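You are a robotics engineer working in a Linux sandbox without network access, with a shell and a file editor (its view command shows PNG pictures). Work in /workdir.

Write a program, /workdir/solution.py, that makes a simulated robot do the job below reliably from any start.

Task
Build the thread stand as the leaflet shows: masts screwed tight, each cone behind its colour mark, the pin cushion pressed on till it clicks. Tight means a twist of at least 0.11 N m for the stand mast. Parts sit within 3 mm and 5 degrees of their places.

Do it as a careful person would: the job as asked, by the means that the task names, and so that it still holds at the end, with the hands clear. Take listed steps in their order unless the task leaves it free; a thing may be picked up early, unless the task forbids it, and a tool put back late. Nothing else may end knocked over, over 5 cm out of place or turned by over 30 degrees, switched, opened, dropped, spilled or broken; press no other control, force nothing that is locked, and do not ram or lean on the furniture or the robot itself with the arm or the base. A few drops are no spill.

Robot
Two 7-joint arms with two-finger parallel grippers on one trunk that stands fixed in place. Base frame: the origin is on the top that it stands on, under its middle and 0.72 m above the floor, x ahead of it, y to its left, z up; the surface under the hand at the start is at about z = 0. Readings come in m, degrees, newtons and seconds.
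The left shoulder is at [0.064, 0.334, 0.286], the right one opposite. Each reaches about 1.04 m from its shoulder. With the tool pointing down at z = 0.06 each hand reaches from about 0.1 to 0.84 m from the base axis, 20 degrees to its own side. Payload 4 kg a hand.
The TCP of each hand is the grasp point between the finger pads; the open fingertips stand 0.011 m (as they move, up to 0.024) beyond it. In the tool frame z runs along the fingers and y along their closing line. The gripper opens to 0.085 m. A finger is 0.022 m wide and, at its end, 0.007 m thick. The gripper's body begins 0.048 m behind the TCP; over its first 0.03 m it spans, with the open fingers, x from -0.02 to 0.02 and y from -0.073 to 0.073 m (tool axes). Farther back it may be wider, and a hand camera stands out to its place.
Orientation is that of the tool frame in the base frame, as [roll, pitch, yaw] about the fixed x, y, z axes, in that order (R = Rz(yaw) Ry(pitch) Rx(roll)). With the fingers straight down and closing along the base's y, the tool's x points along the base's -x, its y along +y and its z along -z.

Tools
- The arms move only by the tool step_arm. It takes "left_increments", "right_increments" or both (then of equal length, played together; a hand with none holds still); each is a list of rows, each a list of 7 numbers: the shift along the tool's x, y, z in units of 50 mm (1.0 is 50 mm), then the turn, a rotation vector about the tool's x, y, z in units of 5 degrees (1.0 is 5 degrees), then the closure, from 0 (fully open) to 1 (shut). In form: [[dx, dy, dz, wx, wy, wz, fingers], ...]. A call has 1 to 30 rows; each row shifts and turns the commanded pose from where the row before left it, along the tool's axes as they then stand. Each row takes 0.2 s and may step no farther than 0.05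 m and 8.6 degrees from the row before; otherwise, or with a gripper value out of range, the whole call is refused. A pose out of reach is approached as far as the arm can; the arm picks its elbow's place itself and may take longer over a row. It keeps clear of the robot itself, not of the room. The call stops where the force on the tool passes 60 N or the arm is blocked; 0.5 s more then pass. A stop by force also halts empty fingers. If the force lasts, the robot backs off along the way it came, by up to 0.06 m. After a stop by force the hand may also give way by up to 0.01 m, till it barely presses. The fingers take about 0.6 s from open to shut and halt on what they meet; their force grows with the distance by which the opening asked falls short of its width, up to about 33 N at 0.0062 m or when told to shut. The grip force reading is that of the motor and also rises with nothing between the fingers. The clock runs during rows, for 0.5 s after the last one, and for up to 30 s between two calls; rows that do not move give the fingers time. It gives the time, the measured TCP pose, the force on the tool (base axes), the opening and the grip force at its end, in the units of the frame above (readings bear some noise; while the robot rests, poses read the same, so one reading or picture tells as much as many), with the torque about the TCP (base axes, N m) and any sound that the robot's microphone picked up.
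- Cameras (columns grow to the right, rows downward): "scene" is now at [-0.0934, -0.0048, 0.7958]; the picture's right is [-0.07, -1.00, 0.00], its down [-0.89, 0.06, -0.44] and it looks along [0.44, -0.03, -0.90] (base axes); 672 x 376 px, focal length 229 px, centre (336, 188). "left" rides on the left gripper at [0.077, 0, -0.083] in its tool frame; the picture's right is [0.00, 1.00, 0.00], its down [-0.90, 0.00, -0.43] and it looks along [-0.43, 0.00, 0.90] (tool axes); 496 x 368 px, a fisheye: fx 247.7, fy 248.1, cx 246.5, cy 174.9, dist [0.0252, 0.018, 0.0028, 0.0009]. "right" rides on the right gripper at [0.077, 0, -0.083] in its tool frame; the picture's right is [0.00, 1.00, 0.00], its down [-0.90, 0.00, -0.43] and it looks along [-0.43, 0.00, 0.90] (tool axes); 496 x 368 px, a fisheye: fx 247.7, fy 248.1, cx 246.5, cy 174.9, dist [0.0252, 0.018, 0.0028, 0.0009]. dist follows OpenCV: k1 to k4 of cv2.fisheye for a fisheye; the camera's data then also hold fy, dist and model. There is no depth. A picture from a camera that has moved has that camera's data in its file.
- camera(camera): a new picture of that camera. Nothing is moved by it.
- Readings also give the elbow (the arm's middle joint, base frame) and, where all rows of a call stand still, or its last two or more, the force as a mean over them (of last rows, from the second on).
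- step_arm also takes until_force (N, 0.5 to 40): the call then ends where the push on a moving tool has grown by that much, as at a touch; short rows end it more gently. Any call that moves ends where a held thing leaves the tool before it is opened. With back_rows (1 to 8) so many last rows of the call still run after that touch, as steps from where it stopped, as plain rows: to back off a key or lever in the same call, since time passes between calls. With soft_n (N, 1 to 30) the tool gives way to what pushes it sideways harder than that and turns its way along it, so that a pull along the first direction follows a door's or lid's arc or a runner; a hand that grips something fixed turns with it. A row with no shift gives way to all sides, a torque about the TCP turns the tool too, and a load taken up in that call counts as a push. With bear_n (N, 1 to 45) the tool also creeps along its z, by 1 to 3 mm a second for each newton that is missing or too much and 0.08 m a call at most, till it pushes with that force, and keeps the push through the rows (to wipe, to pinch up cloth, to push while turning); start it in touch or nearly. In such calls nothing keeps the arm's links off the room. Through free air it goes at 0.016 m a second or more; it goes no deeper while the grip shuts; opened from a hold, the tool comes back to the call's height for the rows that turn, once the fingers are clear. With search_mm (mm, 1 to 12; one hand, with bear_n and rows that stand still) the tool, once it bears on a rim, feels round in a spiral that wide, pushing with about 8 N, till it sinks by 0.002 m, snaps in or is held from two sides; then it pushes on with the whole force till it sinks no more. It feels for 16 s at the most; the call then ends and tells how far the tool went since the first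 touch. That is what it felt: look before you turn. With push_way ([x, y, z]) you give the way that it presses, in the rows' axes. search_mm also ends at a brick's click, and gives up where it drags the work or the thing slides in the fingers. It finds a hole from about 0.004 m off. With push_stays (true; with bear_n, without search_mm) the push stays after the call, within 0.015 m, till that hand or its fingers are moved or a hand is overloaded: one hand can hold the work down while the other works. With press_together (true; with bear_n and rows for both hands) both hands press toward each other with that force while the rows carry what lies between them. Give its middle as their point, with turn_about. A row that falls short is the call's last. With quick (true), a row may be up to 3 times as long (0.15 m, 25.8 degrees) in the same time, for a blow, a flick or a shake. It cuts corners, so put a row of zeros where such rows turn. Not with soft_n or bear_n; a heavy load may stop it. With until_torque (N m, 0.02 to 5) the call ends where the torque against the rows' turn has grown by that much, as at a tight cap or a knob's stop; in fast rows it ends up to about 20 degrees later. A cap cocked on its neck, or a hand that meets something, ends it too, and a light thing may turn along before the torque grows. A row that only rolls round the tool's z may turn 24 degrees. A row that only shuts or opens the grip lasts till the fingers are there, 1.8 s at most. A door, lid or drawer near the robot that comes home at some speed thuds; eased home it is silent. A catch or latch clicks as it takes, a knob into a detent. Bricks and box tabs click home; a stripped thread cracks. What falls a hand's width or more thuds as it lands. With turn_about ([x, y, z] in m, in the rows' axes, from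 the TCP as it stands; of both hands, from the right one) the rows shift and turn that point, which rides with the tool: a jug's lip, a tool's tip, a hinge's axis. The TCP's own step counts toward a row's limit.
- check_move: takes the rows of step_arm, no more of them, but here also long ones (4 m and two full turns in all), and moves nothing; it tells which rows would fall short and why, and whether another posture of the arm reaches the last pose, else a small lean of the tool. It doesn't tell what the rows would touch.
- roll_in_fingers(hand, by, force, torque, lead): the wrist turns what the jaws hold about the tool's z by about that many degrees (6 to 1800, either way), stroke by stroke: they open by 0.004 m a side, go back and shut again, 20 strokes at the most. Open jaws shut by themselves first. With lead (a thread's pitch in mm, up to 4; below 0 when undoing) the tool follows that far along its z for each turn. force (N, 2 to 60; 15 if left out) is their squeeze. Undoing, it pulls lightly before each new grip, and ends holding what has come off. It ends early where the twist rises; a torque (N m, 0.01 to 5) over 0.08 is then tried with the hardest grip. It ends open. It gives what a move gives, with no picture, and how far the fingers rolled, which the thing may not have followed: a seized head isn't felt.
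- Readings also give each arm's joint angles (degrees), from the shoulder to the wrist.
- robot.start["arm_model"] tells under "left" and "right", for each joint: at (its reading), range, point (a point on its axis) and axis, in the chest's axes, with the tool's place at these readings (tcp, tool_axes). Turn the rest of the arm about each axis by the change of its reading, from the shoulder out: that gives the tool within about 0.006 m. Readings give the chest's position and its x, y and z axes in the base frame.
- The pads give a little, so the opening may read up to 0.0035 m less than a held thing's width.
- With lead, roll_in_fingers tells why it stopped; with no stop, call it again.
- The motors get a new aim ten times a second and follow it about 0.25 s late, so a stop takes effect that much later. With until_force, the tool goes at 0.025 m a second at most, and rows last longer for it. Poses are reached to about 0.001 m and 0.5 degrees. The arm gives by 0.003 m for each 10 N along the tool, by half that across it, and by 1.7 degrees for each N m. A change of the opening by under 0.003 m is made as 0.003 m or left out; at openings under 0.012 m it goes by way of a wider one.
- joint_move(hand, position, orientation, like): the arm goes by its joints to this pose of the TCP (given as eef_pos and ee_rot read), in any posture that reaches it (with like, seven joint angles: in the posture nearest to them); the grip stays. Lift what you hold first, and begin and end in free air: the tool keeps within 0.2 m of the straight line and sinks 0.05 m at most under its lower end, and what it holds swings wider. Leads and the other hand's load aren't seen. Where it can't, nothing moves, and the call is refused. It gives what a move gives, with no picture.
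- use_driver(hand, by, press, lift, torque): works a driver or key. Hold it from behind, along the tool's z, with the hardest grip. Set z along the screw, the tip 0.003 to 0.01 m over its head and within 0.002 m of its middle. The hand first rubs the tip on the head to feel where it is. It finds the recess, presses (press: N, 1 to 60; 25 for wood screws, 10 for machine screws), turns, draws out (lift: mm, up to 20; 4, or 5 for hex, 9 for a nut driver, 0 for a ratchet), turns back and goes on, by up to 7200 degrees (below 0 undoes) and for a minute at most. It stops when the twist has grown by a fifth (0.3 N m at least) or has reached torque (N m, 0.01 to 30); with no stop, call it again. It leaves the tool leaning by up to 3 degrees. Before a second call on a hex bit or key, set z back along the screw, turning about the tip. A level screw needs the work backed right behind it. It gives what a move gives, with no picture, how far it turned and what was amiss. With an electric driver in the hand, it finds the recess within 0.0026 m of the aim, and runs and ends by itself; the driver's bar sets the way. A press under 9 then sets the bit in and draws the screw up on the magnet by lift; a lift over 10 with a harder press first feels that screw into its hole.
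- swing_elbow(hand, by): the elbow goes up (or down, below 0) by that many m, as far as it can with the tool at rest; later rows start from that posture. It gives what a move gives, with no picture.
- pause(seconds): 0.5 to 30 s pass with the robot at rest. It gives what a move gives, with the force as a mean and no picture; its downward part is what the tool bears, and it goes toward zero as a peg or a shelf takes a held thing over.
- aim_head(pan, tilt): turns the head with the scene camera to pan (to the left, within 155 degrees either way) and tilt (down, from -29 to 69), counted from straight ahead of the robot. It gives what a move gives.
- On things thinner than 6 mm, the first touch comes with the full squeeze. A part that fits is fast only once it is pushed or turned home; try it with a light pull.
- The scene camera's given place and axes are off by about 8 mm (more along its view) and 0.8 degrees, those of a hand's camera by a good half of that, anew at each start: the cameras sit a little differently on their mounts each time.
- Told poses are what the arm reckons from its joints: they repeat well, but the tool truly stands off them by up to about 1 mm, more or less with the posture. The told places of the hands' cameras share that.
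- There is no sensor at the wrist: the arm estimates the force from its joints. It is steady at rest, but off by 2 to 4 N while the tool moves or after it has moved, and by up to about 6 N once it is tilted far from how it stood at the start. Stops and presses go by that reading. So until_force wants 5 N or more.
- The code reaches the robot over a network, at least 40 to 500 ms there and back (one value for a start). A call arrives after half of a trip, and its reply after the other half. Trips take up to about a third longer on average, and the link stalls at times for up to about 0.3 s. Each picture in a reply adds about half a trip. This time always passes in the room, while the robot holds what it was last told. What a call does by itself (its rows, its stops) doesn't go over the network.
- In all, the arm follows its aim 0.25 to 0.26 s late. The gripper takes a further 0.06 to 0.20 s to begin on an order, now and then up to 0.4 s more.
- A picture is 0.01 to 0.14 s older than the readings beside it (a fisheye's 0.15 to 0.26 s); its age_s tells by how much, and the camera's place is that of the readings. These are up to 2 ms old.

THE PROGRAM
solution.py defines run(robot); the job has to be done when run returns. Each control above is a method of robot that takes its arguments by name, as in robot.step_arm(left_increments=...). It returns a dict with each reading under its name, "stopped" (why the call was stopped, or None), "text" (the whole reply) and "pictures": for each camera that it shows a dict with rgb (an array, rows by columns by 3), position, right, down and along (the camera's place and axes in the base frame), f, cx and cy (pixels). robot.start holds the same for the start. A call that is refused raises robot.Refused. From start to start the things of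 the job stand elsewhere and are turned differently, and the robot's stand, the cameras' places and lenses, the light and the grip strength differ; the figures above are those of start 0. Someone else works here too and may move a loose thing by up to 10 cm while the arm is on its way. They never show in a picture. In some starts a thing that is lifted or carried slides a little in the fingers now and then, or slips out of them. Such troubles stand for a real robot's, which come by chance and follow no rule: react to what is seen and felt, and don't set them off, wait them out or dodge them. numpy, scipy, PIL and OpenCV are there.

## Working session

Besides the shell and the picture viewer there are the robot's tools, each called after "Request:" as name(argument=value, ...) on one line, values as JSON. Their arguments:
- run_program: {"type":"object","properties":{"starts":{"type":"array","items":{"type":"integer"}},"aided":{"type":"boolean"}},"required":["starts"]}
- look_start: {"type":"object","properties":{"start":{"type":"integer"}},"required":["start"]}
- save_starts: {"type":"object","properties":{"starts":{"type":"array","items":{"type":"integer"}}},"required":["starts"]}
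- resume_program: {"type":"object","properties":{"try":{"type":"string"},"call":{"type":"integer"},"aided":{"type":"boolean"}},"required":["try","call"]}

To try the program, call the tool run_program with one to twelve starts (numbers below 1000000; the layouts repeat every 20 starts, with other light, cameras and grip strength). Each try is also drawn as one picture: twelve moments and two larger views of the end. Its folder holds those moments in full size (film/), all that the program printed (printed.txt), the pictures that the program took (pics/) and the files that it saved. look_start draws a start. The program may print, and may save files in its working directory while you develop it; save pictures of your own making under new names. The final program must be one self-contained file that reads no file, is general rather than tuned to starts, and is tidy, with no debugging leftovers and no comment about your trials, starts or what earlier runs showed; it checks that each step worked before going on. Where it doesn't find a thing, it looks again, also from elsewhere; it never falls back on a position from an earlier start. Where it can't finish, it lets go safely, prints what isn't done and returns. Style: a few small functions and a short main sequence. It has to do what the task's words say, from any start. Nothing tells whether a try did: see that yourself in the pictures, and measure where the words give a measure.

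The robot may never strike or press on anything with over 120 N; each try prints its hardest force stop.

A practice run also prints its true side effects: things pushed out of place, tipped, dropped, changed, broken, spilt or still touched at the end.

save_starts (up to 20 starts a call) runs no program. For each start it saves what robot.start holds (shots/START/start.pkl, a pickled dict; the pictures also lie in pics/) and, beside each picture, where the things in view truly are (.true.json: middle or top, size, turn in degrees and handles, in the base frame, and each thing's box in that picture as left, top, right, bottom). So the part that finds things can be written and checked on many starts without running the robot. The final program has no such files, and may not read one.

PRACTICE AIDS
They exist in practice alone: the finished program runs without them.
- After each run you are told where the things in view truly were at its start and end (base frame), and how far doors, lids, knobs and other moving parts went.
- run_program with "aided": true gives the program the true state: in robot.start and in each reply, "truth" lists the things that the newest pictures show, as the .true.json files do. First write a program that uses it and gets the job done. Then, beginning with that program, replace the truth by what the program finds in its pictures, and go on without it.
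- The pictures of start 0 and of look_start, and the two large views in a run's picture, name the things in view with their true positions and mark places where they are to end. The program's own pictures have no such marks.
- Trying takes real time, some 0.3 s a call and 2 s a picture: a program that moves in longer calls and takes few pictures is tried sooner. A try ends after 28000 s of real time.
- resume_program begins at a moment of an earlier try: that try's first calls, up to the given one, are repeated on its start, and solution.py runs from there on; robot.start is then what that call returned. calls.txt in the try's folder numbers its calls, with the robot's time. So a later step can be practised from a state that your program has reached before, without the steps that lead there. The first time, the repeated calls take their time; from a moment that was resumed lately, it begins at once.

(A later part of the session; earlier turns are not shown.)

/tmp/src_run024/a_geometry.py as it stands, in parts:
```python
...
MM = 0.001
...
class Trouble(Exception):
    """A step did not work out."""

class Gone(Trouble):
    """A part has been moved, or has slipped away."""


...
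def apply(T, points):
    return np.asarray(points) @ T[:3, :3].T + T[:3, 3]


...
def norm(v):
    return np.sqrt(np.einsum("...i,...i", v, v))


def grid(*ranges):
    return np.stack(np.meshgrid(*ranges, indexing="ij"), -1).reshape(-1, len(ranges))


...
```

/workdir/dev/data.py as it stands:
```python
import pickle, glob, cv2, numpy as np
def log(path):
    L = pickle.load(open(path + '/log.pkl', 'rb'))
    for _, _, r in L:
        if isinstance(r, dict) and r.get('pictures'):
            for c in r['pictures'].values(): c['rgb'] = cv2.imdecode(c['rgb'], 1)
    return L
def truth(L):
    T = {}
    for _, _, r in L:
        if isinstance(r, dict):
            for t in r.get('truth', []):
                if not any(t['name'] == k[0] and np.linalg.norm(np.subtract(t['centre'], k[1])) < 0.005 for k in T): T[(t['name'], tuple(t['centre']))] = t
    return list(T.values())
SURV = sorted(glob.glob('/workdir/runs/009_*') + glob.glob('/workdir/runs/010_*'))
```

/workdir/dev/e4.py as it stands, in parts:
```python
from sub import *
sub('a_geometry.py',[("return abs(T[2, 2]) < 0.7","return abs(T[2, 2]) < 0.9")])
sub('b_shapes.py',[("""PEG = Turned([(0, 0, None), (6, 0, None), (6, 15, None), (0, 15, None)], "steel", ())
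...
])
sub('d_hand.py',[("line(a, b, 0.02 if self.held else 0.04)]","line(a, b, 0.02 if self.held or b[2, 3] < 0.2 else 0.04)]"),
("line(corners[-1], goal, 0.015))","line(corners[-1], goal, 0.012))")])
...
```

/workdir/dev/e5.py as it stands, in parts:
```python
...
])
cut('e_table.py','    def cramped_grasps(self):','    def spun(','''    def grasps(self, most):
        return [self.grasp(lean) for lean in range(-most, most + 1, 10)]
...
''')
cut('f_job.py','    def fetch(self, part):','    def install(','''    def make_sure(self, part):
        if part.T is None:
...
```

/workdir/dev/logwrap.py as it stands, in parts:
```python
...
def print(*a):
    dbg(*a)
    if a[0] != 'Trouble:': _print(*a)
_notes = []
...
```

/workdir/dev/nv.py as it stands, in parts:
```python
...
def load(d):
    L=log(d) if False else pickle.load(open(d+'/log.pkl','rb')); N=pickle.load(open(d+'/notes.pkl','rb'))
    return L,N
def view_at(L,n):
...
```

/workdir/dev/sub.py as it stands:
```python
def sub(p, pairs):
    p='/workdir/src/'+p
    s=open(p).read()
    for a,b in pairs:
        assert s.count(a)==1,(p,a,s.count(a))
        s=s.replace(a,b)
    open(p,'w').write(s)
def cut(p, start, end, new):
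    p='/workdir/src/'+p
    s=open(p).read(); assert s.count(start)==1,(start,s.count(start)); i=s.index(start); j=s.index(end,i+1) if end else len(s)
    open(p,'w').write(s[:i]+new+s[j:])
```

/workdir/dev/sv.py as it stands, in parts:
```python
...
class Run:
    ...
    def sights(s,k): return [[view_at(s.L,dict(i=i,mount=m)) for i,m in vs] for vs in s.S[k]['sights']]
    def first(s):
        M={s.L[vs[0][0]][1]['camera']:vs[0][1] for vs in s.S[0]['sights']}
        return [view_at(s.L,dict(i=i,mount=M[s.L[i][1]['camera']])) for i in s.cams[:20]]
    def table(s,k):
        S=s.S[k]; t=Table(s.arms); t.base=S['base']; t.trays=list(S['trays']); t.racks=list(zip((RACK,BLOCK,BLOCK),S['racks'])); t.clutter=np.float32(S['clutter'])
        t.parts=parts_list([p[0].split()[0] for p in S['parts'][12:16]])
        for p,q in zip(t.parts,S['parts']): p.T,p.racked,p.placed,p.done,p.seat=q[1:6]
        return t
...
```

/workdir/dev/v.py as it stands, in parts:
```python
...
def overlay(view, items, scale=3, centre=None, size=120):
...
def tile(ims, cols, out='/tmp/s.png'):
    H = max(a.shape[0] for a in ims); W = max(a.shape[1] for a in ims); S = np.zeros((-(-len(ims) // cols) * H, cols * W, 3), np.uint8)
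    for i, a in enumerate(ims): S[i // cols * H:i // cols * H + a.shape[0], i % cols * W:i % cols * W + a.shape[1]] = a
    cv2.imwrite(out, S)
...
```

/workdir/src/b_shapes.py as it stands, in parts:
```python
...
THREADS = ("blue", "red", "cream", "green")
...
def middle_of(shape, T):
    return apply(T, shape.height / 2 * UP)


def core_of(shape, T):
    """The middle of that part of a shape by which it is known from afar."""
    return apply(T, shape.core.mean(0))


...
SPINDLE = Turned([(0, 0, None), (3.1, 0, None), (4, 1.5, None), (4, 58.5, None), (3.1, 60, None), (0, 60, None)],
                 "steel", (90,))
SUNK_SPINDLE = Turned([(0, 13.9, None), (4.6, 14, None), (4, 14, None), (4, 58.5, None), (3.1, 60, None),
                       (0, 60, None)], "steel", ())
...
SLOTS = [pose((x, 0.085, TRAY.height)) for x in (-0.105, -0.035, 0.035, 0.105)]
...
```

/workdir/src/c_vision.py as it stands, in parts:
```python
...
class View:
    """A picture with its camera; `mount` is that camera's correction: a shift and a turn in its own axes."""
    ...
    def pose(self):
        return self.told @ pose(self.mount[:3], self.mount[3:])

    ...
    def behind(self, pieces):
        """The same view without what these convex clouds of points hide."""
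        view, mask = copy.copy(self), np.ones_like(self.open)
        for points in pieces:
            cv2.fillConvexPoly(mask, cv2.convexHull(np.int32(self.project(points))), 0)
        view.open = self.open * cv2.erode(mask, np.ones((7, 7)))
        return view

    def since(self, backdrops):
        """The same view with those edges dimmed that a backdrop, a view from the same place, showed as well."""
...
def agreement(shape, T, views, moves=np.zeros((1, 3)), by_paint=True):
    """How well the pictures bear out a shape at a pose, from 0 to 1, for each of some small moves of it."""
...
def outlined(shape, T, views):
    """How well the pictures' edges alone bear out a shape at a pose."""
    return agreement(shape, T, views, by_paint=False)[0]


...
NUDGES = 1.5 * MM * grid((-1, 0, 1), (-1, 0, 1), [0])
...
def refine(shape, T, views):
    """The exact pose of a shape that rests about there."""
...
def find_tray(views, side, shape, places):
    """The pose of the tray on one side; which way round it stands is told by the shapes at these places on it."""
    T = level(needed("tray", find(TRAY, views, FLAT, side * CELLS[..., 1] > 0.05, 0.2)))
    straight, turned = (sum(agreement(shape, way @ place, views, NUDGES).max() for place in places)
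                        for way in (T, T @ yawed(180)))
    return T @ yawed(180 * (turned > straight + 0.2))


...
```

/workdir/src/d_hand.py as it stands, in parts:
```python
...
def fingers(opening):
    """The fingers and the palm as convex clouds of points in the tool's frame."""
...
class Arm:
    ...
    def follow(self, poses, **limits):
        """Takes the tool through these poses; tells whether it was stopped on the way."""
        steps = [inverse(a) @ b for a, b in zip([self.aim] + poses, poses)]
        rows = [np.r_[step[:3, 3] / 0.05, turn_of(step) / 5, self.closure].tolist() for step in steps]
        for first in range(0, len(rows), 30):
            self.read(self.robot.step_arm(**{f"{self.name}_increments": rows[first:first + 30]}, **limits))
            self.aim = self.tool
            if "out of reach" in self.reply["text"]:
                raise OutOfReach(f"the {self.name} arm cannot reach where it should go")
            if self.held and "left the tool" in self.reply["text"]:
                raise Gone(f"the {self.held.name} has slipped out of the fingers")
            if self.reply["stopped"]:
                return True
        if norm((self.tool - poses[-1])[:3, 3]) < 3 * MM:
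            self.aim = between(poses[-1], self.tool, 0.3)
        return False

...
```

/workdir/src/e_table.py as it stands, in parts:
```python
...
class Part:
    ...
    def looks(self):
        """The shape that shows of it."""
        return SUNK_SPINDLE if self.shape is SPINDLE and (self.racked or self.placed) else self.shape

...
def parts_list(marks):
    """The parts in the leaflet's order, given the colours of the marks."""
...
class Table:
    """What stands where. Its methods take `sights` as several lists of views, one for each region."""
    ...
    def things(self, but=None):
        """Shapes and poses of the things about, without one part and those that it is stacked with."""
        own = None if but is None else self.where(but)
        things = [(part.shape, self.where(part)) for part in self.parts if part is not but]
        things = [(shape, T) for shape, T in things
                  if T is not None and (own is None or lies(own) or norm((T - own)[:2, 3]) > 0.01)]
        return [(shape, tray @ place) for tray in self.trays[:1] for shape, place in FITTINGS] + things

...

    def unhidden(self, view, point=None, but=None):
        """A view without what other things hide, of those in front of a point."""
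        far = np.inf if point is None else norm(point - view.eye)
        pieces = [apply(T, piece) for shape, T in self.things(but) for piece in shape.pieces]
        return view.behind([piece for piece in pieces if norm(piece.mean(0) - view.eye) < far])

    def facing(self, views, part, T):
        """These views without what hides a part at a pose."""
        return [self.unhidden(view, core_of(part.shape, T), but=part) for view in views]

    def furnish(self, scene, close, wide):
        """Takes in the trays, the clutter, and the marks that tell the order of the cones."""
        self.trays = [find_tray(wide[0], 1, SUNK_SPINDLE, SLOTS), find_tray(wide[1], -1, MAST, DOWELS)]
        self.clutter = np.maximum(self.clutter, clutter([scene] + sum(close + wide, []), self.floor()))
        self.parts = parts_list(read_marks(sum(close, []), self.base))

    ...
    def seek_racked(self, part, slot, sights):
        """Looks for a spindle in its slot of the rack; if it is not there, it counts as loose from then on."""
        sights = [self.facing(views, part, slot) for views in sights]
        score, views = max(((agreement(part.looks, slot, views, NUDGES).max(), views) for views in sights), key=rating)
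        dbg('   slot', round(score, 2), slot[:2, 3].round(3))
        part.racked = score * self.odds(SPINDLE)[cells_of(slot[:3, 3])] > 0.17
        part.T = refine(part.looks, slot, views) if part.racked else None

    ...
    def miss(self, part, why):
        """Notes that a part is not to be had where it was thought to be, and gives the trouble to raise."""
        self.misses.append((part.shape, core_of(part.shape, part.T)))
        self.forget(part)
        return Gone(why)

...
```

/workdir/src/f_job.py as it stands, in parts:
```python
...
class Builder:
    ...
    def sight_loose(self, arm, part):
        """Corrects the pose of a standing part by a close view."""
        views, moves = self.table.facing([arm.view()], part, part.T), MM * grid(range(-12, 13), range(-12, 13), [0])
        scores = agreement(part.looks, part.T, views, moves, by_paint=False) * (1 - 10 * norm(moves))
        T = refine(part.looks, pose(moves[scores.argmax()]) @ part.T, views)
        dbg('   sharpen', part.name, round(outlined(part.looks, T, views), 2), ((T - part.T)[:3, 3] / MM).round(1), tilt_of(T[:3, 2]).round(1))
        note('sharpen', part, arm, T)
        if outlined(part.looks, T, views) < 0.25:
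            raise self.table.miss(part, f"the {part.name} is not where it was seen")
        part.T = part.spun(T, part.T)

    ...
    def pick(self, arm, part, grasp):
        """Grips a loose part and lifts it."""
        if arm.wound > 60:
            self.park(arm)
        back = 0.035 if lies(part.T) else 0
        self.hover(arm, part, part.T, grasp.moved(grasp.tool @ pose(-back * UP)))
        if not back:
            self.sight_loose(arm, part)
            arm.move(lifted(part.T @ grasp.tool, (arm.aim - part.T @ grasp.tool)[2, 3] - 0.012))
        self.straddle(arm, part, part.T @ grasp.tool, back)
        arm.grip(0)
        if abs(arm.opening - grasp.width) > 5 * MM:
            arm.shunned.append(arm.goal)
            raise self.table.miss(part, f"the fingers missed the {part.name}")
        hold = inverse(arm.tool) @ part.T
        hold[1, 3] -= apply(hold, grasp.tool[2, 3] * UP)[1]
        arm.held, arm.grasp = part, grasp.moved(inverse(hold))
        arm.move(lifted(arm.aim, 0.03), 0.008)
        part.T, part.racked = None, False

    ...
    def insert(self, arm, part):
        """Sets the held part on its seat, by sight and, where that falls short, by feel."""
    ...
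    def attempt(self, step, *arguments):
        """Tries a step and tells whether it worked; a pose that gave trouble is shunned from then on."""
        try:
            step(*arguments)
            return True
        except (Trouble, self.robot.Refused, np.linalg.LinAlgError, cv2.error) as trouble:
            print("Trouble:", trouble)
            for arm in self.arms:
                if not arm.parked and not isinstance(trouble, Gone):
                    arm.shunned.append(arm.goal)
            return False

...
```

View /tmp/s.png

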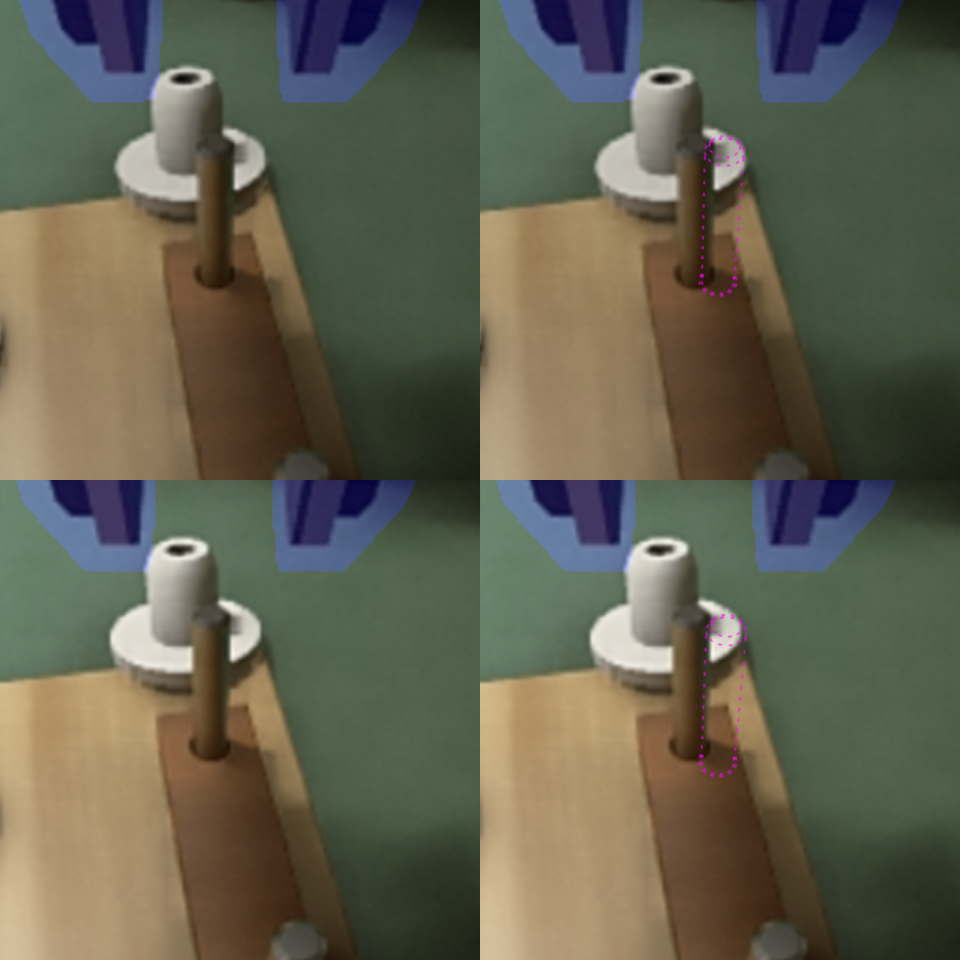

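```bash
cd /workdir/dev; cat nv.py | head -60; cat > t30.py <<'E'
from ins import *
R=Run('025_start65'); ims=[]
for i in R.cams:
    if 190<i<345:
        v=view_at(R.L,dict(i=i,mount=np.zeros(6)))
        s=[np.round(t['centre'],3).tolist() for t in v.truth if t['name']=='spindle']
        if s: print(i,s[:2])
t=R.table(1)
for n in R.N[:60]:
    if n['what']=='sharpen' and n['name']=='spindle':
        v=view_at(R.L,dict(i=n['i'],mount=n['mount'])); p=t.parts[2]; T=pose((0.27,0.295,0.008)); p.T=T
        f=t.facing([v],p,T)
        print([x for x in v.truth if x['name']=='spindle'][:1])
        for vs in ([v],f):
            print((100*agreement(SUNK_SPINDLE,T,vs,MM*grid(range(-3,4),range(-8,9),[0]),by_paint=False)).astype(int).reshape(7,-1))
        ims.append(overlay(f[0],[(SUNK_SPINDLE,T)],4,middle_of(SPINDLE,T),120))
tile(ims[:2],2)
E
python3 t30.py
```

```text
"""nv.py RUN what name [size scale cols max] : overlays of notes"""
import sys; from v import *
def shape_of(n):
    return {'mast':MAST,'spindle':SPINDLE,'cone holder':HOLDER,'thimble':THIMBLE,'pin cushion':CUSHION,'guide bar':BAR}.get(n) or CONES[n.split()[0]]
def load(d):
    L=log(d) if False else pickle.load(open(d+'/log.pkl','rb')); N=pickle.load(open(d+'/notes.pkl','rb'))
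    return L,N
def view_at(L,n):
    i=n['i']
    while L[i][0]!='camera': i-=1
    h=L[i][1]['camera']; p=dict(L[i][2]['pictures'][h]); p['rgb']=cv2.imdecode(p['rgb'],1)
    j=i
    while isinstance(L[j][2],str) or 'left_eef_pos' not in L[j][2]: j-=1
    v=View(p,n['mount'].copy()); v.tool=toolpose(L[j][2],h); v.opening=L[j][2][h+'_opening']
    w=v.behind([apply(v.tool,b) for b in fingers(v.opening)]); w.truth=L[i][2].get('truth',[]); w.i=i
    return w
if __name__=='__main__':
    a=sys.argv; size,scale,cols,mx=[int(x) for x in (a[4:]+['100','3','4','8'][len(a[4:]):])]
    ims=[]
    for d in a[1].split(','):
        L,N=load('/workdir/runs/'+d)
        for n in N:
            if n['what'] in a[2].split(',') and any(x in n['name'] for x in a[3].split(',')):
                v=view_at(L,n); s=shape_of(n['name']); c=apply(n['T'],s.height/2*UP)
                im=overlay(v,[(s,n['T'])],scale,c,size); cv2.putText(im,'%d %s'%(v.i,n['what']),(3,12),0,0.4,(0,255,255)); ims.append(im)
    tile(ims[:mx],cols)
196 [[0.27, 0.295, 0.038], [0.34, 0.295, 0.038]]
204 [[0.27, 0.295, 0.038], [0.34, 0.295, 0.038]]
206 [[0.27, 0.295, 0.038], [0.34, 0.295, 0.038]]
209 [[0.27, 0.295, 0.038], [0.34, 0.295, 0.038]]
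211 [[0.27, 0.295, 0.038], [0.34, 0.295, 0.038]]
213 [[0.27, 0.295, 0.038], [0.34, 0.295, 0.038]]
216 [[0.27, 0.295, 0.038], [0.34, 0.295, 0.038]]
218 [[0.27, 0.295, 0.038], [0.34, 0.295, 0.038]]
220 [[0.27, 0.295, 0.038], [0.34, 0.295, 0.038]]
222 [[0.27, 0.295, 0.038], [0.34, 0.295, 0.038]]
224 [[0.27, 0.295, 0.038], [0.34, 0.295, 0.038]]
229 [[0.27, 0.295, 0.038], [0.34, 0.295, 0.038]]
231 [[0.27, 0.295, 0.038], [0.34, 0.295, 0.038]]
234 [[0.27, 0.295, 0.038], [0.34, 0.295, 0.038]]
236 [[0.27, 0.295, 0.038], [0.34, 0.295, 0.038]]
238 [[0.27, 0.295, 0.038], [0.34, 0.295, 0.038]]
241 [[0.27, 0.295, 0.038], [0.34, 0.295, 0.038]]
243 [[0.27, 0.295, 0.038], [0.34, 0.295, 0.038]]
245 [[0.27, 0.295, 0.038], [0.34, 0.295, 0.038]]
247 [[0.27, 0.295, 0.038], [0.34, 0.295, 0.038]]
249 [[0.27, 0.295, 0.038], [0.34, 0.295, 0.038]]
255 [[0.27, 0.295, 0.038], [0.34, 0.295, 0.038]]
263 [[0.27, 0.295, 0.038], [0.34, 0.295, 0.038]]
265 [[0.27, 0.295, 0.038], [0.34, 0.295, 0.038]]
268 [[0.27, 0.295, 0.038], [0.34, 0.295, 0.038]]
270 [[0.27, 0.295, 0.038], [0.34, 0.295, 0.038]]
272 [[0.27, 0.295, 0.038], [0.34, 0.295, 0.038]]
275 [[0.27, 0.295, 0.038], [0.34, 0.295, 0.038]]
277 [[0.27, 0.295, 0.038], [0.34, 0.295, 0.038]]
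279 [[0.27, 0.295, 0.038], [0.34, 0.295, 0.038]]
281 [[0.27, 0.295, 0.038], [0.34, 0.295, 0.038]]
283 [[0.27, 0.295, 0.038], [0.34, 0.295, 0.038]]
288 [[0.27, 0.295, 0.038], [0.34, 0.295, 0.038]]
290 [[0.27, 0.295, 0.038], [0.34, 0.295, 0.038]]
293 [[0.27, 0.295, 0.038], [0.34, 0.295, 0.038]]
295 [[0.27, 0.295, 0.038], [0.34, 0.295, 0.038]]
297 [[0.27, 0.295, 0.038], [0.34, 0.295, 0.038]]
300 [[0.27, 0.295, 0.038], [0.34, 0.295, 0.038]]
302 [[0.27, 0.295, 0.038], [0.34, 0.295, 0.038]]
304 [[0.27, 0.295, 0.038], [0.34, 0.295, 0.038]]
306 [[0.27, 0.295, 0.038], [0.34, 0.295, 0.038]]
308 [[0.27, 0.295, 0.038], [0.34, 0.295, 0.038]]
314 [[0.27, 0.295, 0.038], [0.34, 0.295, 0.038]]
317 [[0.27, 0.295, 0.038], [0.34, 0.295, 0.038]]
320 [[0.3, 0.311, 0.038], [0.367, 0.303, 0.038]]
328 [[0.3, 0.311, 0.038], [0.367, 0.303, 0.038]]
330 [[0.3, 0.311, 0.038], [0.367, 0.303, 0.038]]
333 [[0.3, 0.311, 0.038], [0.367, 0.303, 0.038]]
335 [[0.3, 0.311, 0.038], [0.367, 0.303, 0.038]]
337 [[0.3, 0.311, 0.038], [0.367, 0.303, 0.038]]
339 [[0.3, 0.311, 0.038], [0.367, 0.303, 0.038]]
341 [[0.3, 0.311, 0.038], [0.367, 0.303, 0.038]]
343 [[0.3, 0.311, 0.038], [0.367, 0.303, 0.038]]
[{'name': 'spindle', 'centre': [0.27, 0.295, 0.038], 'size': [0.008, 0.008, 0.06], 'yaw': 90.0, 'tilt': 0, 'foot_top_z': [0.008, 0.068]}]
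[[11  9  0  0  0  4  9 18 28 34 21 12 15 15 16 11  8]
 [14 10  0  0  0  1  6 19 31 34 25 14 17 15 14 10  5]
 [16 11  2  1  0  0  2 12 27 29 21 12 14 17 18 12  8]
 [19 15 11  7  4  1  0  2  7 14 15 16 19 18 20 17 15]
 [23 20 14 12  9  4  0  0  0  0  4 14 17 20 22 20 20]
 [18 18 19 16  9  4  0  0  0  0  0  7 14 18 17 21 16]
 [15 15 19 16 11  7  2  5  0  0  0  0  5  8 10 16 10]]
[[ 0  2  0  0  0  0  1 10 19 25  7 10 17 18 18 12  8]
 [ 3  2  0  0  0  0  0 11 20 23 10  7 13 10  9 11  6]
 [ 5  6  4  2  0  0  0  8 21 25 14  7 10 11 14 11  5]
 [ 8 12 16  7  2  0  0  1  8 18 19 20 21 15 20 15 11]
 [12 18 17 14 10  4  0  0  0  5 16 25 26 25 26 20 17]
 [ 6 17 21 19 12  6  0  0  1  0  7 21 25 26 22 25 11]
 [ 2 11 19 15 10  8  0  2  0  0  2 12 17 18 18 21  4]]
[{'name': 'spindle', 'centre': [0.27, 0.295, 0.038], 'size': [0.008, 0.008, 0.06], 'yaw': 90.0, 'tilt': 0, 'foot_top_z': [0.008, 0.068]}]
[[12  9  0  0  1  2  6 19 26 28 16 12 16 17 16  8  8]
 [15 10  0  0  2  4  9 21 30 35 21 20 20 15 16  8  6]
 [16 10  0  0  0  1  3 16 31 31 19 15 18 16 17  8  3]
 [17 11  4  3  1  0  0  8 17 21 13 15 17 18 20 14  7]
 [23 17 10  9  6  1  0  0  2  6  6 15 15 21 19 15 13]
 [27 19 12 13  7  2  0  0  1  0  1 12 14 23 18 15 15]
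 [21 16 16 16 10  4  0  3  0  0  0  2  8 14 10 15 13]]
[[ 0  0  0  0  0  0  0 10 14 18  9 10 18 20 18  7  6]
 [ 2  1  0  0  0  0  2 10 17 23  7 12 16 13 15  5  4]
 [ 5  3  0  0  0  0  0 10 22 21  9  6 12  8  9  4  0]
 [ 5  6  6  0  0  0  0  6 15 20 14 12 14 11 15  9  0]
 [12 14 14  9  5  0  0  0  3 14 16 24 19 21 19 13  4]
 [13 15 14 16  8  1  0  0  2  0 16 26 24 30 21 15  7]
 [ 5 12 15 17 10  3  0  0  0  0 11 19 23 28 19 21  6]]
[{'name': 'spindle', 'centre': [0.302, 0.295, 0.038], 'size': [0.008, 0.008, 0.06], 'yaw': 40.0, 'tilt': 9, 'foot_top_z': [0.008, 0.068]}]
[[13 15 15 15 14 11 10 10 10  9  8  7  6  5  5  4  4]
 [ 4  7 10 13 13 13 13 12 12 12 11 11 10  9  9  9  7]
 [ 0  0  2  5  8  8  9 10 11 11 12 12 12 11 11 11 10]
 [ 0  0  0  1  1  2  4  5  6  7  8  9 10 10 10  9  8]
 [ 0  0  0  1  0  0  0  0  1  1  2  3  4  4  5  4  4]
 [ 0  0  0  1  0  0  0  0  0  0  0  0  0  0  0  0  0]
 [ 0  0  0  0  0  0  0  0  0  0  0  0  0  0  0  0  0]]
[[13 15 15 15 14 11 10 10 10  9  8  7  6  5  5  4  4]
 [ 4  7 10 13 13 13 13 12 12 12 11 11 10  9  9  9  7]
 [ 0  0  2  5  8  8  9 10 11 11 12 12 12 11 11 11 10]
 [ 0  0  0  1  1  2  4  5  6  7  8  9 10 10 10  9  8]
 [ 0  0  0  1  0  0  0  0  1  1  2  3  4  4  5  4  4]
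 [ 0  0  0  1  0  0  0  0  0  0  0  0  0  0  0  0  0]
 [ 0  0  0  0  0  0  0  0  0  0  0  0  0  0  0  0  0]]
```

View /tmp/s.png

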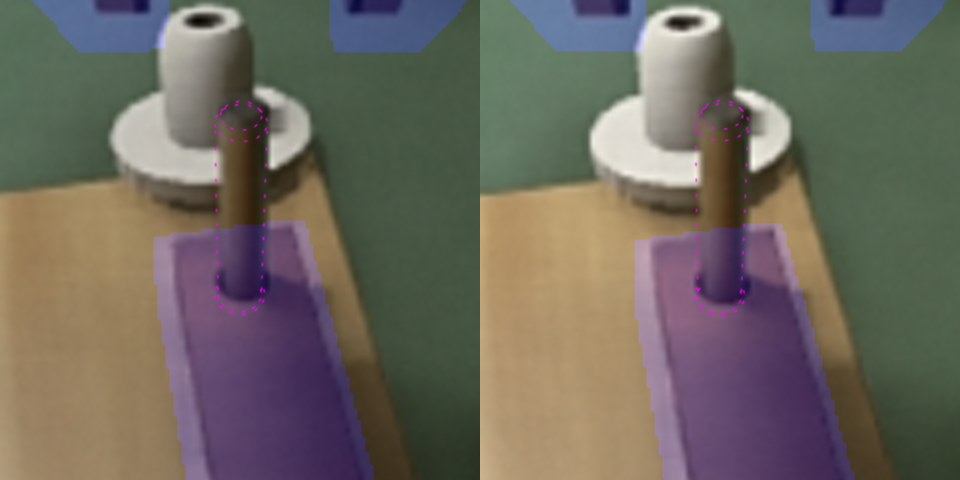

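```bash
cd /workdir; for d in runs/*/; do [ -f $d/notes.pkl ] && echo -n "$(basename $d) "; done; echo; for w in spindle mast 'cone holder' thimble cushion 'cone ' 'guide bar'; do echo "$w: $(cat runs/01[5-9]*/dev.txt runs/02*/dev.txt | grep "sharpen" | grep "$w" | ( [ "$w" = 'cone ' ] && grep -v holder || cat ) | grep -oE ' 0\.[0-9]+ \[' | tr -d '[' | sort -n | tr -d '\n' | cut -c1-260)"; done; echo; cat runs/01[5-9]*/dev.txt runs/02[0-3]*/dev.txt | grep 'check spindle' | awk '{print $3}' | sort -n | head -40 | tr '\n' ' '; echo;  cat runs/01[5-9]*/dev.txt runs/02[0-3]*/dev.txt | grep 'align spindle' | awk '{print $4}' | sort -n | head -40 | tr '\n' ' '; sed -n 1,200p dev/v.py
```

```text
011_start11 011_start4 012_start11 012_start4 013_start0 013_start10 013_start17 013_start4 015_start0 015_start17 017_start1 017_start2 017_start20 017_start3 017_start5 017_start6 018_start7 018_start8 019_start12 019_start9 020_start13 020_start14 021_start15 021_start16 022_start18 022_start19 023_start40 023_start43 023_start44 023_start50 023_start51 023_start53 025_start65 
spindle:  0.13  0.14  0.18  0.19  0.22  0.27  0.28  0.28  0.28  0.28  0.3  0.3  0.31  0.32  0.34  0.35  0.36  0.37  0.37  0.39  0.39  0.39  0.4  0.4  0.43  0.43  0.44  0.44  0.44  0.44  0.44  0.45  0.46  0.47  0.47  0.48  0.48  0.48  0.48  0.48  0.49  0.5  0.51  0.52  
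mast:  0.48  0.49  0.49  0.49  0.53  0.54  0.54  0.54  0.55  0.55  0.55  0.56  0.56  0.56  0.56  0.56  0.56  0.56  0.56  0.57  0.57  0.58  0.58  0.58  0.58  0.58  0.58  0.58  0.58  0.58  0.59  0.59  0.59  0.59  0.59  0.59  0.59  0.6  0.6  0.6  0.6  0.61  0.61  0.61 
cone holder:  0.06  0.41  0.56  0.56  0.56  0.57  0.58  0.59  0.59  0.6  0.6  0.61  0.61  0.61  0.61  0.62  0.63  0.63  0.63  0.63  0.63  0.64  0.64  0.64  0.65  0.65  0.65  0.65  0.66  0.66  0.66  0.66  0.67  0.67  0.67  0.67  0.68  0.68  0.68  0.68  0.69  0.69  0.69  0.6
thimble:  0.07  0.12  0.7  0.71  0.72  0.76  0.77  0.77  0.8  0.8  0.8  0.81  0.81  0.81  0.81  0.82  0.82  0.82  0.83  0.83  0.83  0.83  0.84  0.84  0.85 
cushion:  0.39  0.41  0.45  0.65  0.66  0.68  0.68  0.68  0.68  0.69  0.69  0.7  0.7  0.71  0.71  0.71  0.71  0.74  0.74  0.74  0.74  0.76  0.76  0.77 
cone :  0.03  0.23  0.24  0.33  0.37  0.42  0.42  0.44  0.45  0.46  0.46  0.5  0.51  0.51  0.52  0.52  0.52  0.53  0.53  0.54  0.55  0.55  0.55  0.56  0.57  0.57  0.58  0.59  0.61  0.62  0.62  0.62  0.62  0.62  0.63  0.64  0.64  0.64  0.64  0.64  0.64  0.64  0.65  0.
guide bar:  0.42  0.58  0.64  0.64  0.66  0.66  0.66  0.67  0.68  0.68  0.69  0.7  0.7  0.7  0.71  0.71  0.71  0.71  0.72  0.73  0.73  0.73  0.78  0.79 

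0.28 0.33 0.35 0.36 0.37 0.38 0.43 0.44 0.44 0.46 0.46 0.46 0.46 0.47 0.47 0.48 0.48 0.48 0.48 0.49 0.49 0.5 0.5 0.51 0.51 0.51 0.55 0.56 0.57 0.58 0.58 0.58 0.6 0.6 0.6 0.61 0.61 0.62 0.62 0.62 
[0.03] [0.06] [0.08] [0.12] [0.13] [0.18] [0.21] [0.22] [0.22] [0.24] [0.25] [0.25] [0.27] [0.28] [0.28] [0.31] [0.32] [0.32] [0.32] [0.32] [0.33] [0.33] [0.33] [0.33] [0.33] [0.34] [0.34] [0.34] [0.35] [0.35] [0.35] [0.36] [0.37] [0.37] [0.38] [0.38] [0.38] [0.38] [0.38] [0.38] import sys, glob, time
sys.path.insert(0, '/workdir/dev')
from data import *
exec(''.join(open(f).read() for f in sorted(glob.glob('/workdir/src/[a-e]_*.py'))))
def dbg(*a): print(*a)
np.set_printoptions(precision=2, suppress=True, linewidth=220)
def toolpose(r, h): 
    T = np.eye(4); T[:3, :3] = Rotation.from_euler('xyz', r[h + '_ee_rot'], degrees=True).as_matrix(); T[:3, 3] = r[h + '_eef_pos']; return T
def overlay(view, items, scale=3, centre=None, size=120):
    im = cv2.resize(np.ascontiguousarray(view.picture['rgb'][:, :, ::-1]), None, fx=scale, fy=scale, interpolation=cv2.INTER_CUBIC)
    m = cv2.resize(view.open, None, fx=scale, fy=scale) < 0.5; im[m, 0] = np.minimum(im[m, 0].astype(int) + 60, 255)
    for shape, T in items:
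        _, uv, _, n, spots, _ = sight(view, shape, T)
        for u, d in zip((uv + 0.5) * scale - 0.5, n):
            t = np.array([d[1], -d[0]]) * 1.5
            cv2.line(im, tuple(np.int32((u - t) * 16)), tuple(np.int32((u + t) * 16)), (255, 0, 255), 1, cv2.LINE_AA, 4)
    if centre is not None:
        u = (view.project(centre) + 0.5) * scale; im = cv2.getRectSubPix(im, (size * scale, size * scale), tuple(map(float, np.round(u))))
    return im[::-1, ::-1].copy() if 'dist' in view.picture else im
def tile(ims, cols, out='/tmp/s.png'):
    H = max(a.shape[0] for a in ims); W = max(a.shape[1] for a in ims); S = np.zeros((-(-len(ims) // cols) * H, cols * W, 3), np.uint8)
    for i, a in enumerate(ims): S[i // cols * H:i // cols * H + a.shape[0], i % cols * W:i % cols * W + a.shape[1]] = a
    cv2.imwrite(out, S)
def views_of(L):
    mounts = {n: np.zeros(6) for n in ('left', 'right', 'scene')}; V = []; last = L[0][2]
    for i, (name, k, r) in enumerate(L):
        if isinstance(r, str): continue
        if 'left_eef_pos' in r: last = r
        if name == 'camera':
            h = k['camera']
            v = View(r['pictures'][h], mounts[h]).behind([apply(toolpose(last, h), b) for b in fingers(last[h + '_opening'])] if h != 'scene' else ())
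            v.name, v.i, v.truth = h, i, r.get('truth', [])
            if h != 'scene': v.tool, v.opening = toolpose(last, h), last[h + '_opening']
            V.append(v)
    return V
def truepose(t, shape): return pose((*t['centre'][:2], t['foot_top_z'][0]), t['yaw'] * UP)
```

```bash
cd /workdir/dev; cat > t31.py <<'E'
from ins import *
import os
C=[]
for d in sorted(os.listdir('/workdir/runs')):
    if d<'015' or not os.path.exists(f'/workdir/runs/{d}/notes.pkl'): continue
    L,N=load('/workdir/runs/'+d)
    for n in N:
        if n['what']=='sharpen' and n['name']=='spindle':
            v=view_at(L,dict(i=n['i'],mount=n['mount']))
            tr=[t for t in v.truth if t['name']=='spindle' and abs(t['centre'][2]-0.038)<0.0015]
            tr=sorted(tr,key=lambda t:norm(np.array(t['centre'][:2])-n['T'][:2,3]))
            if tr and norm(np.array(tr[0]['centre'][:2])-n['T'][:2,3])<0.02:
                C.append((d,n['i'],{k:x for k,x in v.picture.items()},n['mount'],v.tool if hasattr(v,'tool') else None,v.opening,tr,n['T']))
pickle.dump(C,open('/tmp/sp.pkl','wb')); print(len(C))
E
python3 t31.py; cat > t32.py <<'E'
from v import *
C=pickle.load(open('/tmp/sp.pkl','rb')); out=[]
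for d,i,pic,m,tool,o,tr,T0 in C:
    v=View(pic,m).behind([apply(tool,b) for b in fingers(o)]); P=pose((*tr[0]['centre'][:2],0.008)); moves=MM*grid(range(-12,13),range(-12,13),[0])
    s=agreement(SUNK_SPINDLE,P,[v],moves,by_paint=False); w=s*(1-10*norm(moves))
    T=refine(SUNK_SPINDLE,pose(moves[w.argmax()])@P,[v]); e=(T-P)[:3,3]/MM
    far=norm(moves-moves[w.argmax()])>4.5*MM
    side=tool[:3,1]; 
    out.append((outlined(SUNK_SPINDLE,T,[v]),d,i,e.round(1),round(float(e@side),1),tr[0]['tilt'],'old',((T0-P)[:2,3]/MM).round(1),'rival',round(s[far].max(),2),round(s.max(),2)))
for o in sorted(out,key=rating)[:45]: print(round(o[0],2),*o[1:])
print(len(out),np.percentile([norm(o[3]) for o in out],(50,90,99,100)))
E
python3 t32.py
```

```text
90
0.34 025_start65 1095 [-2.  -3.2 -0. ] -2.5 9 old [-7.1 11.7] rival 0.36 0.37
0.35 025_start65 196 [-2.2  0.9 -0. ] -0.5 0 old [0.2 6.5] rival 0.3 0.35
0.36 025_start65 255 [-1.7  0.8 -0. ] -0.4 0 old [3.4 6.9] rival 0.31 0.35
0.41 023_start40 233 [-1.2  0.1 -0. ] 0.5 0 old [-0.7 -0.2] rival 0.25 0.43
0.44 023_start40 531 [-1.  -0.3 -0. ] 0.5 0 old [-0.5 -0.4] rival 0.32 0.44
0.45 018_start8 2144 [-0.3 -0.8 -0. ] 0.8 180 old [ 0.5 -0.6] rival 0.52 0.52
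0.47 015_start0 490 [-2.3  0.7  0. ] 0.6 0 old [-1.8  0.4] rival 0.26 0.47
0.47 018_start8 350 [-1.1 -0.6  0. ] 0.6 0 old [-0.6 -0.5] rival 0.31 0.46
0.48 018_start8 643 [-0.7 -0.5 -0. ] 0.7 0 old [-0.4 -0.6] rival 0.36 0.46
0.48 023_start43 207 [-1.   0.3 -0. ] -0.1 0 old [-0.6  0.2] rival 0.33 0.49
0.48 023_start40 513 [-0.7 -0.2  0. ] 0.4 0 old [-0.5 -0.3] rival 0.25 0.47
0.48 023_start40 494 [-0.9 -0.3 -0. ] 0.6 0 old [-0.7 -0.4] rival 0.31 0.46
0.49 023_start43 224 [-0.6  0.2 -0. ] -0.1 0 old [-0.3  0.2] rival 0.29 0.48
0.5 021_start16 330 [-0.8 -1.4 -0. ] 1.0 0 old [-0.1 -1.2] rival 0.3 0.5
0.5 023_start43 190 [-1.3  0.7  0. ] -0.4 0 old [-0.8  0.6] rival 0.31 0.47
0.51 017_start1 241 [-1.3 -0.7 -0. ] 0.9 0 old [-1.  -0.7] rival 0.33 0.51
0.51 023_start53 189 [-1.  -0.5 -0.1] 0.3 0 old [-0.4 -0.5] rival 0.24 0.52
0.51 018_start7 917 [-1.1 -0.4 -0. ] 0.6 0 old [-0.5 -0.5] rival 0.5 0.51
0.51 017_start20 234 [-1.  -0.6  0. ] 1.1 0 old [-1.8 -0. ] rival 0.24 0.51
0.52 017_start5 191 [-2.2 -0.6 -0.1] 1.0 0 old [-1.5 -1. ] rival 0.28 0.52
0.52 018_start8 824 [-1.  -0.3 -0. ] 0.3 0 old [-0.7 -0.3] rival 0.36 0.51
0.52 021_start15 338 [-1.2 -0.5 -0. ] 0.5 0 old [-0.4 -0.5] rival 0.29 0.5
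0.52 023_start51 188 [-1.  -0.3 -0. ] 0.3 0 old [-0.2 -0.3] rival 0.28 0.53
0.52 023_start44 197 [-1.2 -0.3 -0.1] -0.2 0 old [-0.4 -0. ] rival 0.26 0.54
0.53 022_start18 194 [-1.9  0.1  0. ] 0.9 0 old [-1.2 -0.3] rival 0.28 0.53
0.53 017_start20 276 [-0.2 -0.5  0. ] 0.6 0 old [-0.4 -0.4] rival 0.29 0.51
0.53 022_start19 227 [ 0.  -0.6 -0. ] 0.6 0 old [ 0.4 -0.6] rival 0.38 0.55
0.54 020_start13 487 [-0.9  0.2 -0. ] -0.4 0 old [-0.4 -0.1] rival 0.27 0.55
0.54 018_start7 425 [-1.8 -0.5 -0. ] 0.4 0 old [-1.2 -0.5] rival 0.3 0.53
0.54 021_start15 374 [-0.6 -0.4 -0. ] 0.4 0 old [-0.2 -0.4] rival 0.33 0.57
0.54 019_start12 195 [-1.1  0.2 -0.1] -0.5 0 old [-0.4  0.4] rival 0.26 0.57
0.56 017_start20 293 [-0.2 -0.6 -0. ] 0.6 0 old [-0.4 -0.5] rival 0.32 0.55
0.57 017_start20 252 [-0.4 -0.8 -0. ] 0.9 0 old [-0.7 -0.6] rival 0.34 0.55
0.57 019_start9 189 [-1.  -0.6 -0. ] 0.6 0 old [-0.7 -0.6] rival 0.29 0.55
0.57 022_start19 244 [-0.5 -0.4 -0. ] 0.4 0 old [ 0.1 -0.4] rival 0.36 0.6
0.57 021_start15 355 [-0.6 -0.4 -0. ] 0.4 0 old [-0.2 -0.4] rival 0.36 0.57
0.58 021_start15 393 [-1. -0. -0.] 0.0 0 old [-0.2 -0.1] rival 0.36 0.58
0.58 023_start43 242 [-1.1  0.3  0. ] -0.2 0 old [-0.5  0.2] rival 0.36 0.58
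0.59 020_start14 189 [-1.8 -1.1 -0. ] 0.5 0 old [-1.5 -1.2] rival 0.29 0.59
0.59 017_start3 191 [-2.2  0.2 -0.1] 0.2 0 old [-1.3 -0.1] rival 0.28 0.58
0.59 023_start44 214 [-1.6  0.  -0.1] -0.0 0 old [-1.2  0. ] rival 0.41 0.61
0.59 017_start3 208 [-1.8  0.4 -0. ] -0.1 0 old [-1.6  0.4] rival 0.3 0.61
0.6 022_start18 246 [-1.7 -0.8  0. ] 1.0 0 old [-1.2 -0.8] rival 0.34 0.6
0.6 022_start18 212 [-1.9 -0.5  0. ] 1.1 0 old [-1.6 -0.6] rival 0.34 0.59
0.61 015_start17 353 [-0.2  0.3 -0. ] -0.3 0 old [0.2 0.3] rival 0.39 0.6
90 [1.04 1.97 2.55 3.77]
```

```bash
cd /workdir/dev; cp -r ../src /tmp/src_run025; cat > /tmp/ed.py <<'E'
import sys; sys.path.insert(0,'/workdir/dev')
from sub import *
cut('e_table.py','    def unhidden(self, view, point=None, but=None):','    def furnish(','''    def pieces(self, but=None):
        return [apply(T, piece) for shape, T in self.things(but) for piece in shape.pieces]

    def unhidden(self, view):
        """A view without what the things about hide."""
        return view.behind(self.pieces())

    def facing(self, views, part, T):
        """These views without what hides a part at a pose: things nearer than it that rise above its foot."""
        core, foot = core_of(part.shape, T), apply(T, part.looks.points)[:, 2].min()
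        pieces = [piece for piece in self.pieces(but=part) if piece[:, 2].max() > foot + 2 * MM]
        return [view.behind([piece for piece in pieces if norm(piece.mean(0) - view.eye) < norm(core - view.eye)])
                for view in views]

''')
sub('e_table.py',[('        return Gone(why)','        return Trouble(why)')])
sub('a_geometry.py',[('''class Gone(Trouble):
    """A part has been moved, or has slipped away."""''','''class Slipped(Trouble):
    """A part has left the fingers."""''')])
sub('d_hand.py',[('raise Gone(','raise Slipped(')])
sub('f_job.py',[('raise Gone(','raise Slipped('),('isinstance(trouble, Gone)','isinstance(trouble, Slipped)'),
('''            arm.shunned.append(arm.goal)
            raise self.table.miss(part, f"the fingers missed''','''            raise self.table.miss(part, f"the fingers missed'''),
('* (1 - 10 * norm(moves))','* (1 - 20 * norm(moves))')])
E
python3 /tmp/ed.py; grep -n 'Gone\|unhidden' ../src/*.py ../dev/logwrap.py; cat > t33.py <<'E'
from sv import *
import os
def dbg(*a): pass
for d in sys.argv[1:]:
    R=Run(d); first=R.sights(0); t=Table(R.arms); t.base=R.S[0]['base']; t.trays=[find_tray(first[0],1,SUNK_SPINDLE,SLOTS)]; t.parts=parts_list(THREADS)
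    sc=lambda S:[round(max(agreement(SUNK_SPINDLE,t.trays[0]@s,t.facing(vs,t.parts[2],t.trays[0]@s),NUDGES).max() for vs in S),2) for s in SLOTS]
    back=[t.unhidden(v) for v in R.first()]
    last=R.sights(len(R.S)-1)
    print(d,'full',sc(first),'empty',sc(last),'dimmed',sc([[v.since(back) for v in vs] for vs in last]),flush=True)
E
OMP_NUM_THREADS=1 python3 t33.py 023_start40 023_start43 023_start44 023_start50 023_start51 023_start53 025_start65 > /tmp/o1 2>&1 & OMP_NUM_THREADS=1 python3 t33.py 019_start12 019_start9 020_start13 020_start14 021_start15 021_start16 022_start18 022_start19; wait; cat /tmp/o1
```

```text
../src/e_table.py:152:    def unhidden(self, view):
../src/e_table.py:202:        sights = [[self.unhidden(view) for view in views] for views in own_side_first]
../src/f_job.py:81:        self.backdrops = [self.table.unhidden(view) for view in sum(close + wide, [])]
../src/f_job.py:96:        views = [self.table.unhidden(view)]
019_start12 full [np.float64(0.34), np.float64(0.4), np.float64(0.44), np.float64(0.29)] empty [np.float64(0.15), np.float64(0.22), np.float64(0.42), np.float64(0.3)] dimmed [np.float64(0.15), np.float64(0.22), np.float64(0.36), np.float64(0.29)]
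019_start9 full [np.float64(0.58), np.float64(0.59), np.float64(0.48), np.float64(0.31)] empty [np.float64(0.18), np.float64(0.25), np.float64(0.21), np.float64(0.22)] dimmed [np.float64(0.16), np.float64(0.26), np.float64(0.22), np.float64(0.24)]
020_start13 full [np.float64(0.45), np.float64(0.58), np.float64(0.53), np.float64(0.44)] empty [np.float64(0.22), np.float64(0.22), np.float64(0.58), np.float64(0.28)] dimmed [np.float64(0.2), np.float64(0.22), np.float64(0.58), np.float64(0.29)]
020_start14 full [np.float64(0.55), np.float64(0.59), np.float64(0.48), np.float64(0.29)] empty [np.float64(0.22), np.float64(0.22), np.float64(0.26), np.float64(0.24)] dimmed [np.float64(0.22), np.float64(0.21), np.float64(0.26), np.float64(0.24)]
021_start15 full [np.float64(0.42), np.float64(0.5), np.float64(0.41), np.float64(0.38)] empty [np.float64(0.14), np.float64(0.22), np.float64(0.24), np.float64(0.22)] dimmed [np.float64(0.15), np.float64(0.23), np.float64(0.25), np.float64(0.23)]
021_start16 full [np.float64(0.62), np.float64(0.65), np.float64(0.57), np.float64(0.51)] empty [np.float64(0.2), np.float64(0.21), np.float64(0.2), np.float64(0.31)] dimmed [np.float64(0.2), np.float64(0.2), np.float64(0.2), np.float64(0.3)]
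022_start18 full [np.float64(0.55), np.float64(0.6), np.float64(0.5), np.float64(0.39)] empty [np.float64(0.22), np.float64(0.27), np.float64(0.26), np.float64(0.31)] dimmed [np.float64(0.21), np.float64(0.27), np.float64(0.26), np.float64(0.3)]
022_start19 full [np.float64(0.38), np.float64(0.49), np.float64(0.47), np.float64(0.33)] empty [np.float64(0.2), np.float64(0.21), np.float64(0.26), np.float64(0.22)] dimmed [np.float64(0.2), np.float64(0.23), np.float64(0.27), np.float64(0.24)]
023_start40 full [np.float64(0.51), np.float64(0.55), np.float64(0.53), np.float64(0.47)] empty [np.float64(0.23), np.float64(0.28), np.float64(0.27), np.float64(0.3)] dimmed [np.float64(0.22), np.float64(0.28), np.float64(0.27), np.float64(0.28)]
023_start43 full [np.float64(0.51), np.float64(0.52), np.float64(0.51), np.float64(0.48)] empty [np.float64(0.16), np.float64(0.2), np.float64(0.29), np.float64(0.22)] dimmed [np.float64(0.16), np.float64(0.2), np.float64(0.28), np.float64(0.2)]
023_start44 full [np.float64(0.62), np.float64(0.64), np.float64(0.6), np.float64(0.44)] empty [np.float64(0.3), np.float64(0.21), np.float64(0.26), np.float64(0.23)] dimmed [np.float64(0.3), np.float64(0.22), np.float64(0.27), np.float64(0.24)]
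023_start50 full [np.float64(0.58), np.float64(0.62), np.float64(0.54), np.float64(0.41)] empty [np.float64(0.23), np.float64(0.18), np.float64(0.28), np.float64(0.22)] dimmed [np.float64(0.23), np.float64(0.18), np.float64(0.28), np.float64(0.21)]
023_start51 full [np.float64(0.57), np.float64(0.62), np.float64(0.56), np.float64(0.43)] empty [np.float64(0.14), np.float64(0.21), np.float64(0.23), np.float64(0.25)] dimmed [np.float64(0.14), np.float64(0.22), np.float64(0.23), np.float64(0.26)]
023_start53 full [np.float64(0.5), np.float64(0.67), np.float64(0.6), np.float64(0.45)] empty [np.float64(0.15), np.float64(0.21), np.float64(0.25), np.float64(0.24)] dimmed [np.float64(0.14), np.float64(0.22), np.float64(0.25), np.float64(0.25)]
025_start65 full [np.float64(0.47), np.float64(0.41), np.float64(0.43), np.float64(0.36)] empty [np.float64(0.0), np.float64(0.0), np.float64(0.07), np.float64(0.01)] dimmed [np.float64(0.0), np.float64(0.0), np.float64(0.06), np.float64(0.0)]
```

```bash
cd /workdir; sed -i 's/cells_of(slot\[:3, 3\])\] > 0.17/cells_of(slot[:3, 3])] > 0.12/' src/e_table.py; for d in runs/01[1-9]* runs/02[0-4]*; do f=$d/dev.txt; [ -f $f ] || f=$d/printed.txt; echo "$(basename $d) inj=$(grep -c INJECTED $f) $(grep '^Trouble' $f | sed 's/Trouble: //; s/the //g' | head -4 | cut -c1-50 | tr '\n' '|')"; done
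```

```text
011_start11 inj=0 
011_start4 inj=0 
012_start11 inj=0 
012_start4 inj=0 
013_start0 inj=0 left hand has no free way|left hand has no free way|left hand has no free way|left hand has no free way|
013_start10 inj=0 mast does not get tight|cone holder is not where it was|left arm was stopped: stopped in row 11 (left hand|no hand can take thimble to its seat|
013_start17 inj=0 right hand has no free way|right hand has no free way|right hand has no free way|right hand has no free way|
013_start4 inj=0 pin cushion does not click|pin cushion does not click|pin cushion does not click|pin cushion does not click|
014_start10 inj=0 
015_start0 inj=1 left arm cannot reach where it should go|left arm cannot reach where it should go|left arm cannot reach where it should go|left arm cannot reach where it should go|
015_start17 inj=8 mast has slipped out of fingers|spindle has slipped out of fingers|cone holder has slipped out of fingers|cone holder has slipped out of fingers|
016_start0 inj=0 
017_start1 inj=0 cone holder has slipped out of fingers|
017_start2 inj=0 
017_start20 inj=0 thimble has slipped out of fingers|no hand can take thimble to its seat|no hand can take thimble to its seat|no hand can take thimble to its seat|
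017_start3 inj=0 spindle has slipped out of fingers|spindle has slipped out of fingers|no hand has room over spindle|no hand has room over spindle|
017_start5 inj=0 
017_start6 inj=0 mast has slipped out of fingers|base is not where it was|no hand has room over mast|no hand has room over mast|
018_start7 inj=16 mast has slipped out of fingers|mast has slipped out of fingers|mast is not where it was seen|mast is not where it was seen|
018_start8 inj=16 mast has slipped out of fingers|mast has slipped out of fingers|spindle has slipped out of fingers|spindle has slipped out of fingers|
019_start12 inj=2 spindle has slipped out of fingers|spindle has slipped out of fingers|fingers missed spindle|fingers missed spindle|
019_start9 inj=4 spindle has slipped out of fingers|spindle has slipped out of fingers|spindle has slipped out of fingers|spindle is not where it was seen|
020_start13 inj=0 moving spindle|no hand can take spindle to its seat|spindle is not where it was seen|moving spindle|
020_start14 inj=6 cone holder has slipped out of fingers|cone holder does not go on its seat|cone holder has slipped out of fingers|cone holder has slipped out of fingers|
021_start15 inj=5 mast has slipped out of fingers|mast has slipped out of fingers|blue cone has slipped out of fingers|blue cone is not where it was seen|
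021_start16 inj=5 mast has slipped out of fingers|mast has slipped out of fingers|blue cone has slipped out of fingers|red cone has slipped out of fingers|
022_start18 inj=1 guide bar has slipped out of fingers|
022_start19 inj=3 fingers missed thimble|guide bar has slipped out of fingers|guide bar has slipped out of fingers|guide bar has slipped out of fingers|
023_start40 inj=0 spindle has slipped out of fingers|spindle has slipped out of fingers|spindle has slipped out of fingers|spindle has slipped out of fingers|
023_start43 inj=0 cone holder is not where it was seen|
023_start44 inj=0 cone holder has slipped out of fingers|
023_start50 inj=0 moving green cone|thimble is not where it was seen|moving blue cone|thimble is not where it was seen|
023_start51 inj=0 pin cushion has slipped out of fingers|
023_start53 inj=0 
024_start61 inj=0 
024_start62 inj=0 
024_start65 inj=0 spindle is not where it was seen|spindle is not where it was seen|fingers met something at spindle|fingers do not meet spindle|
024_start66 inj=0 
024_start67 inj=0 
024_start68 inj=0 
```

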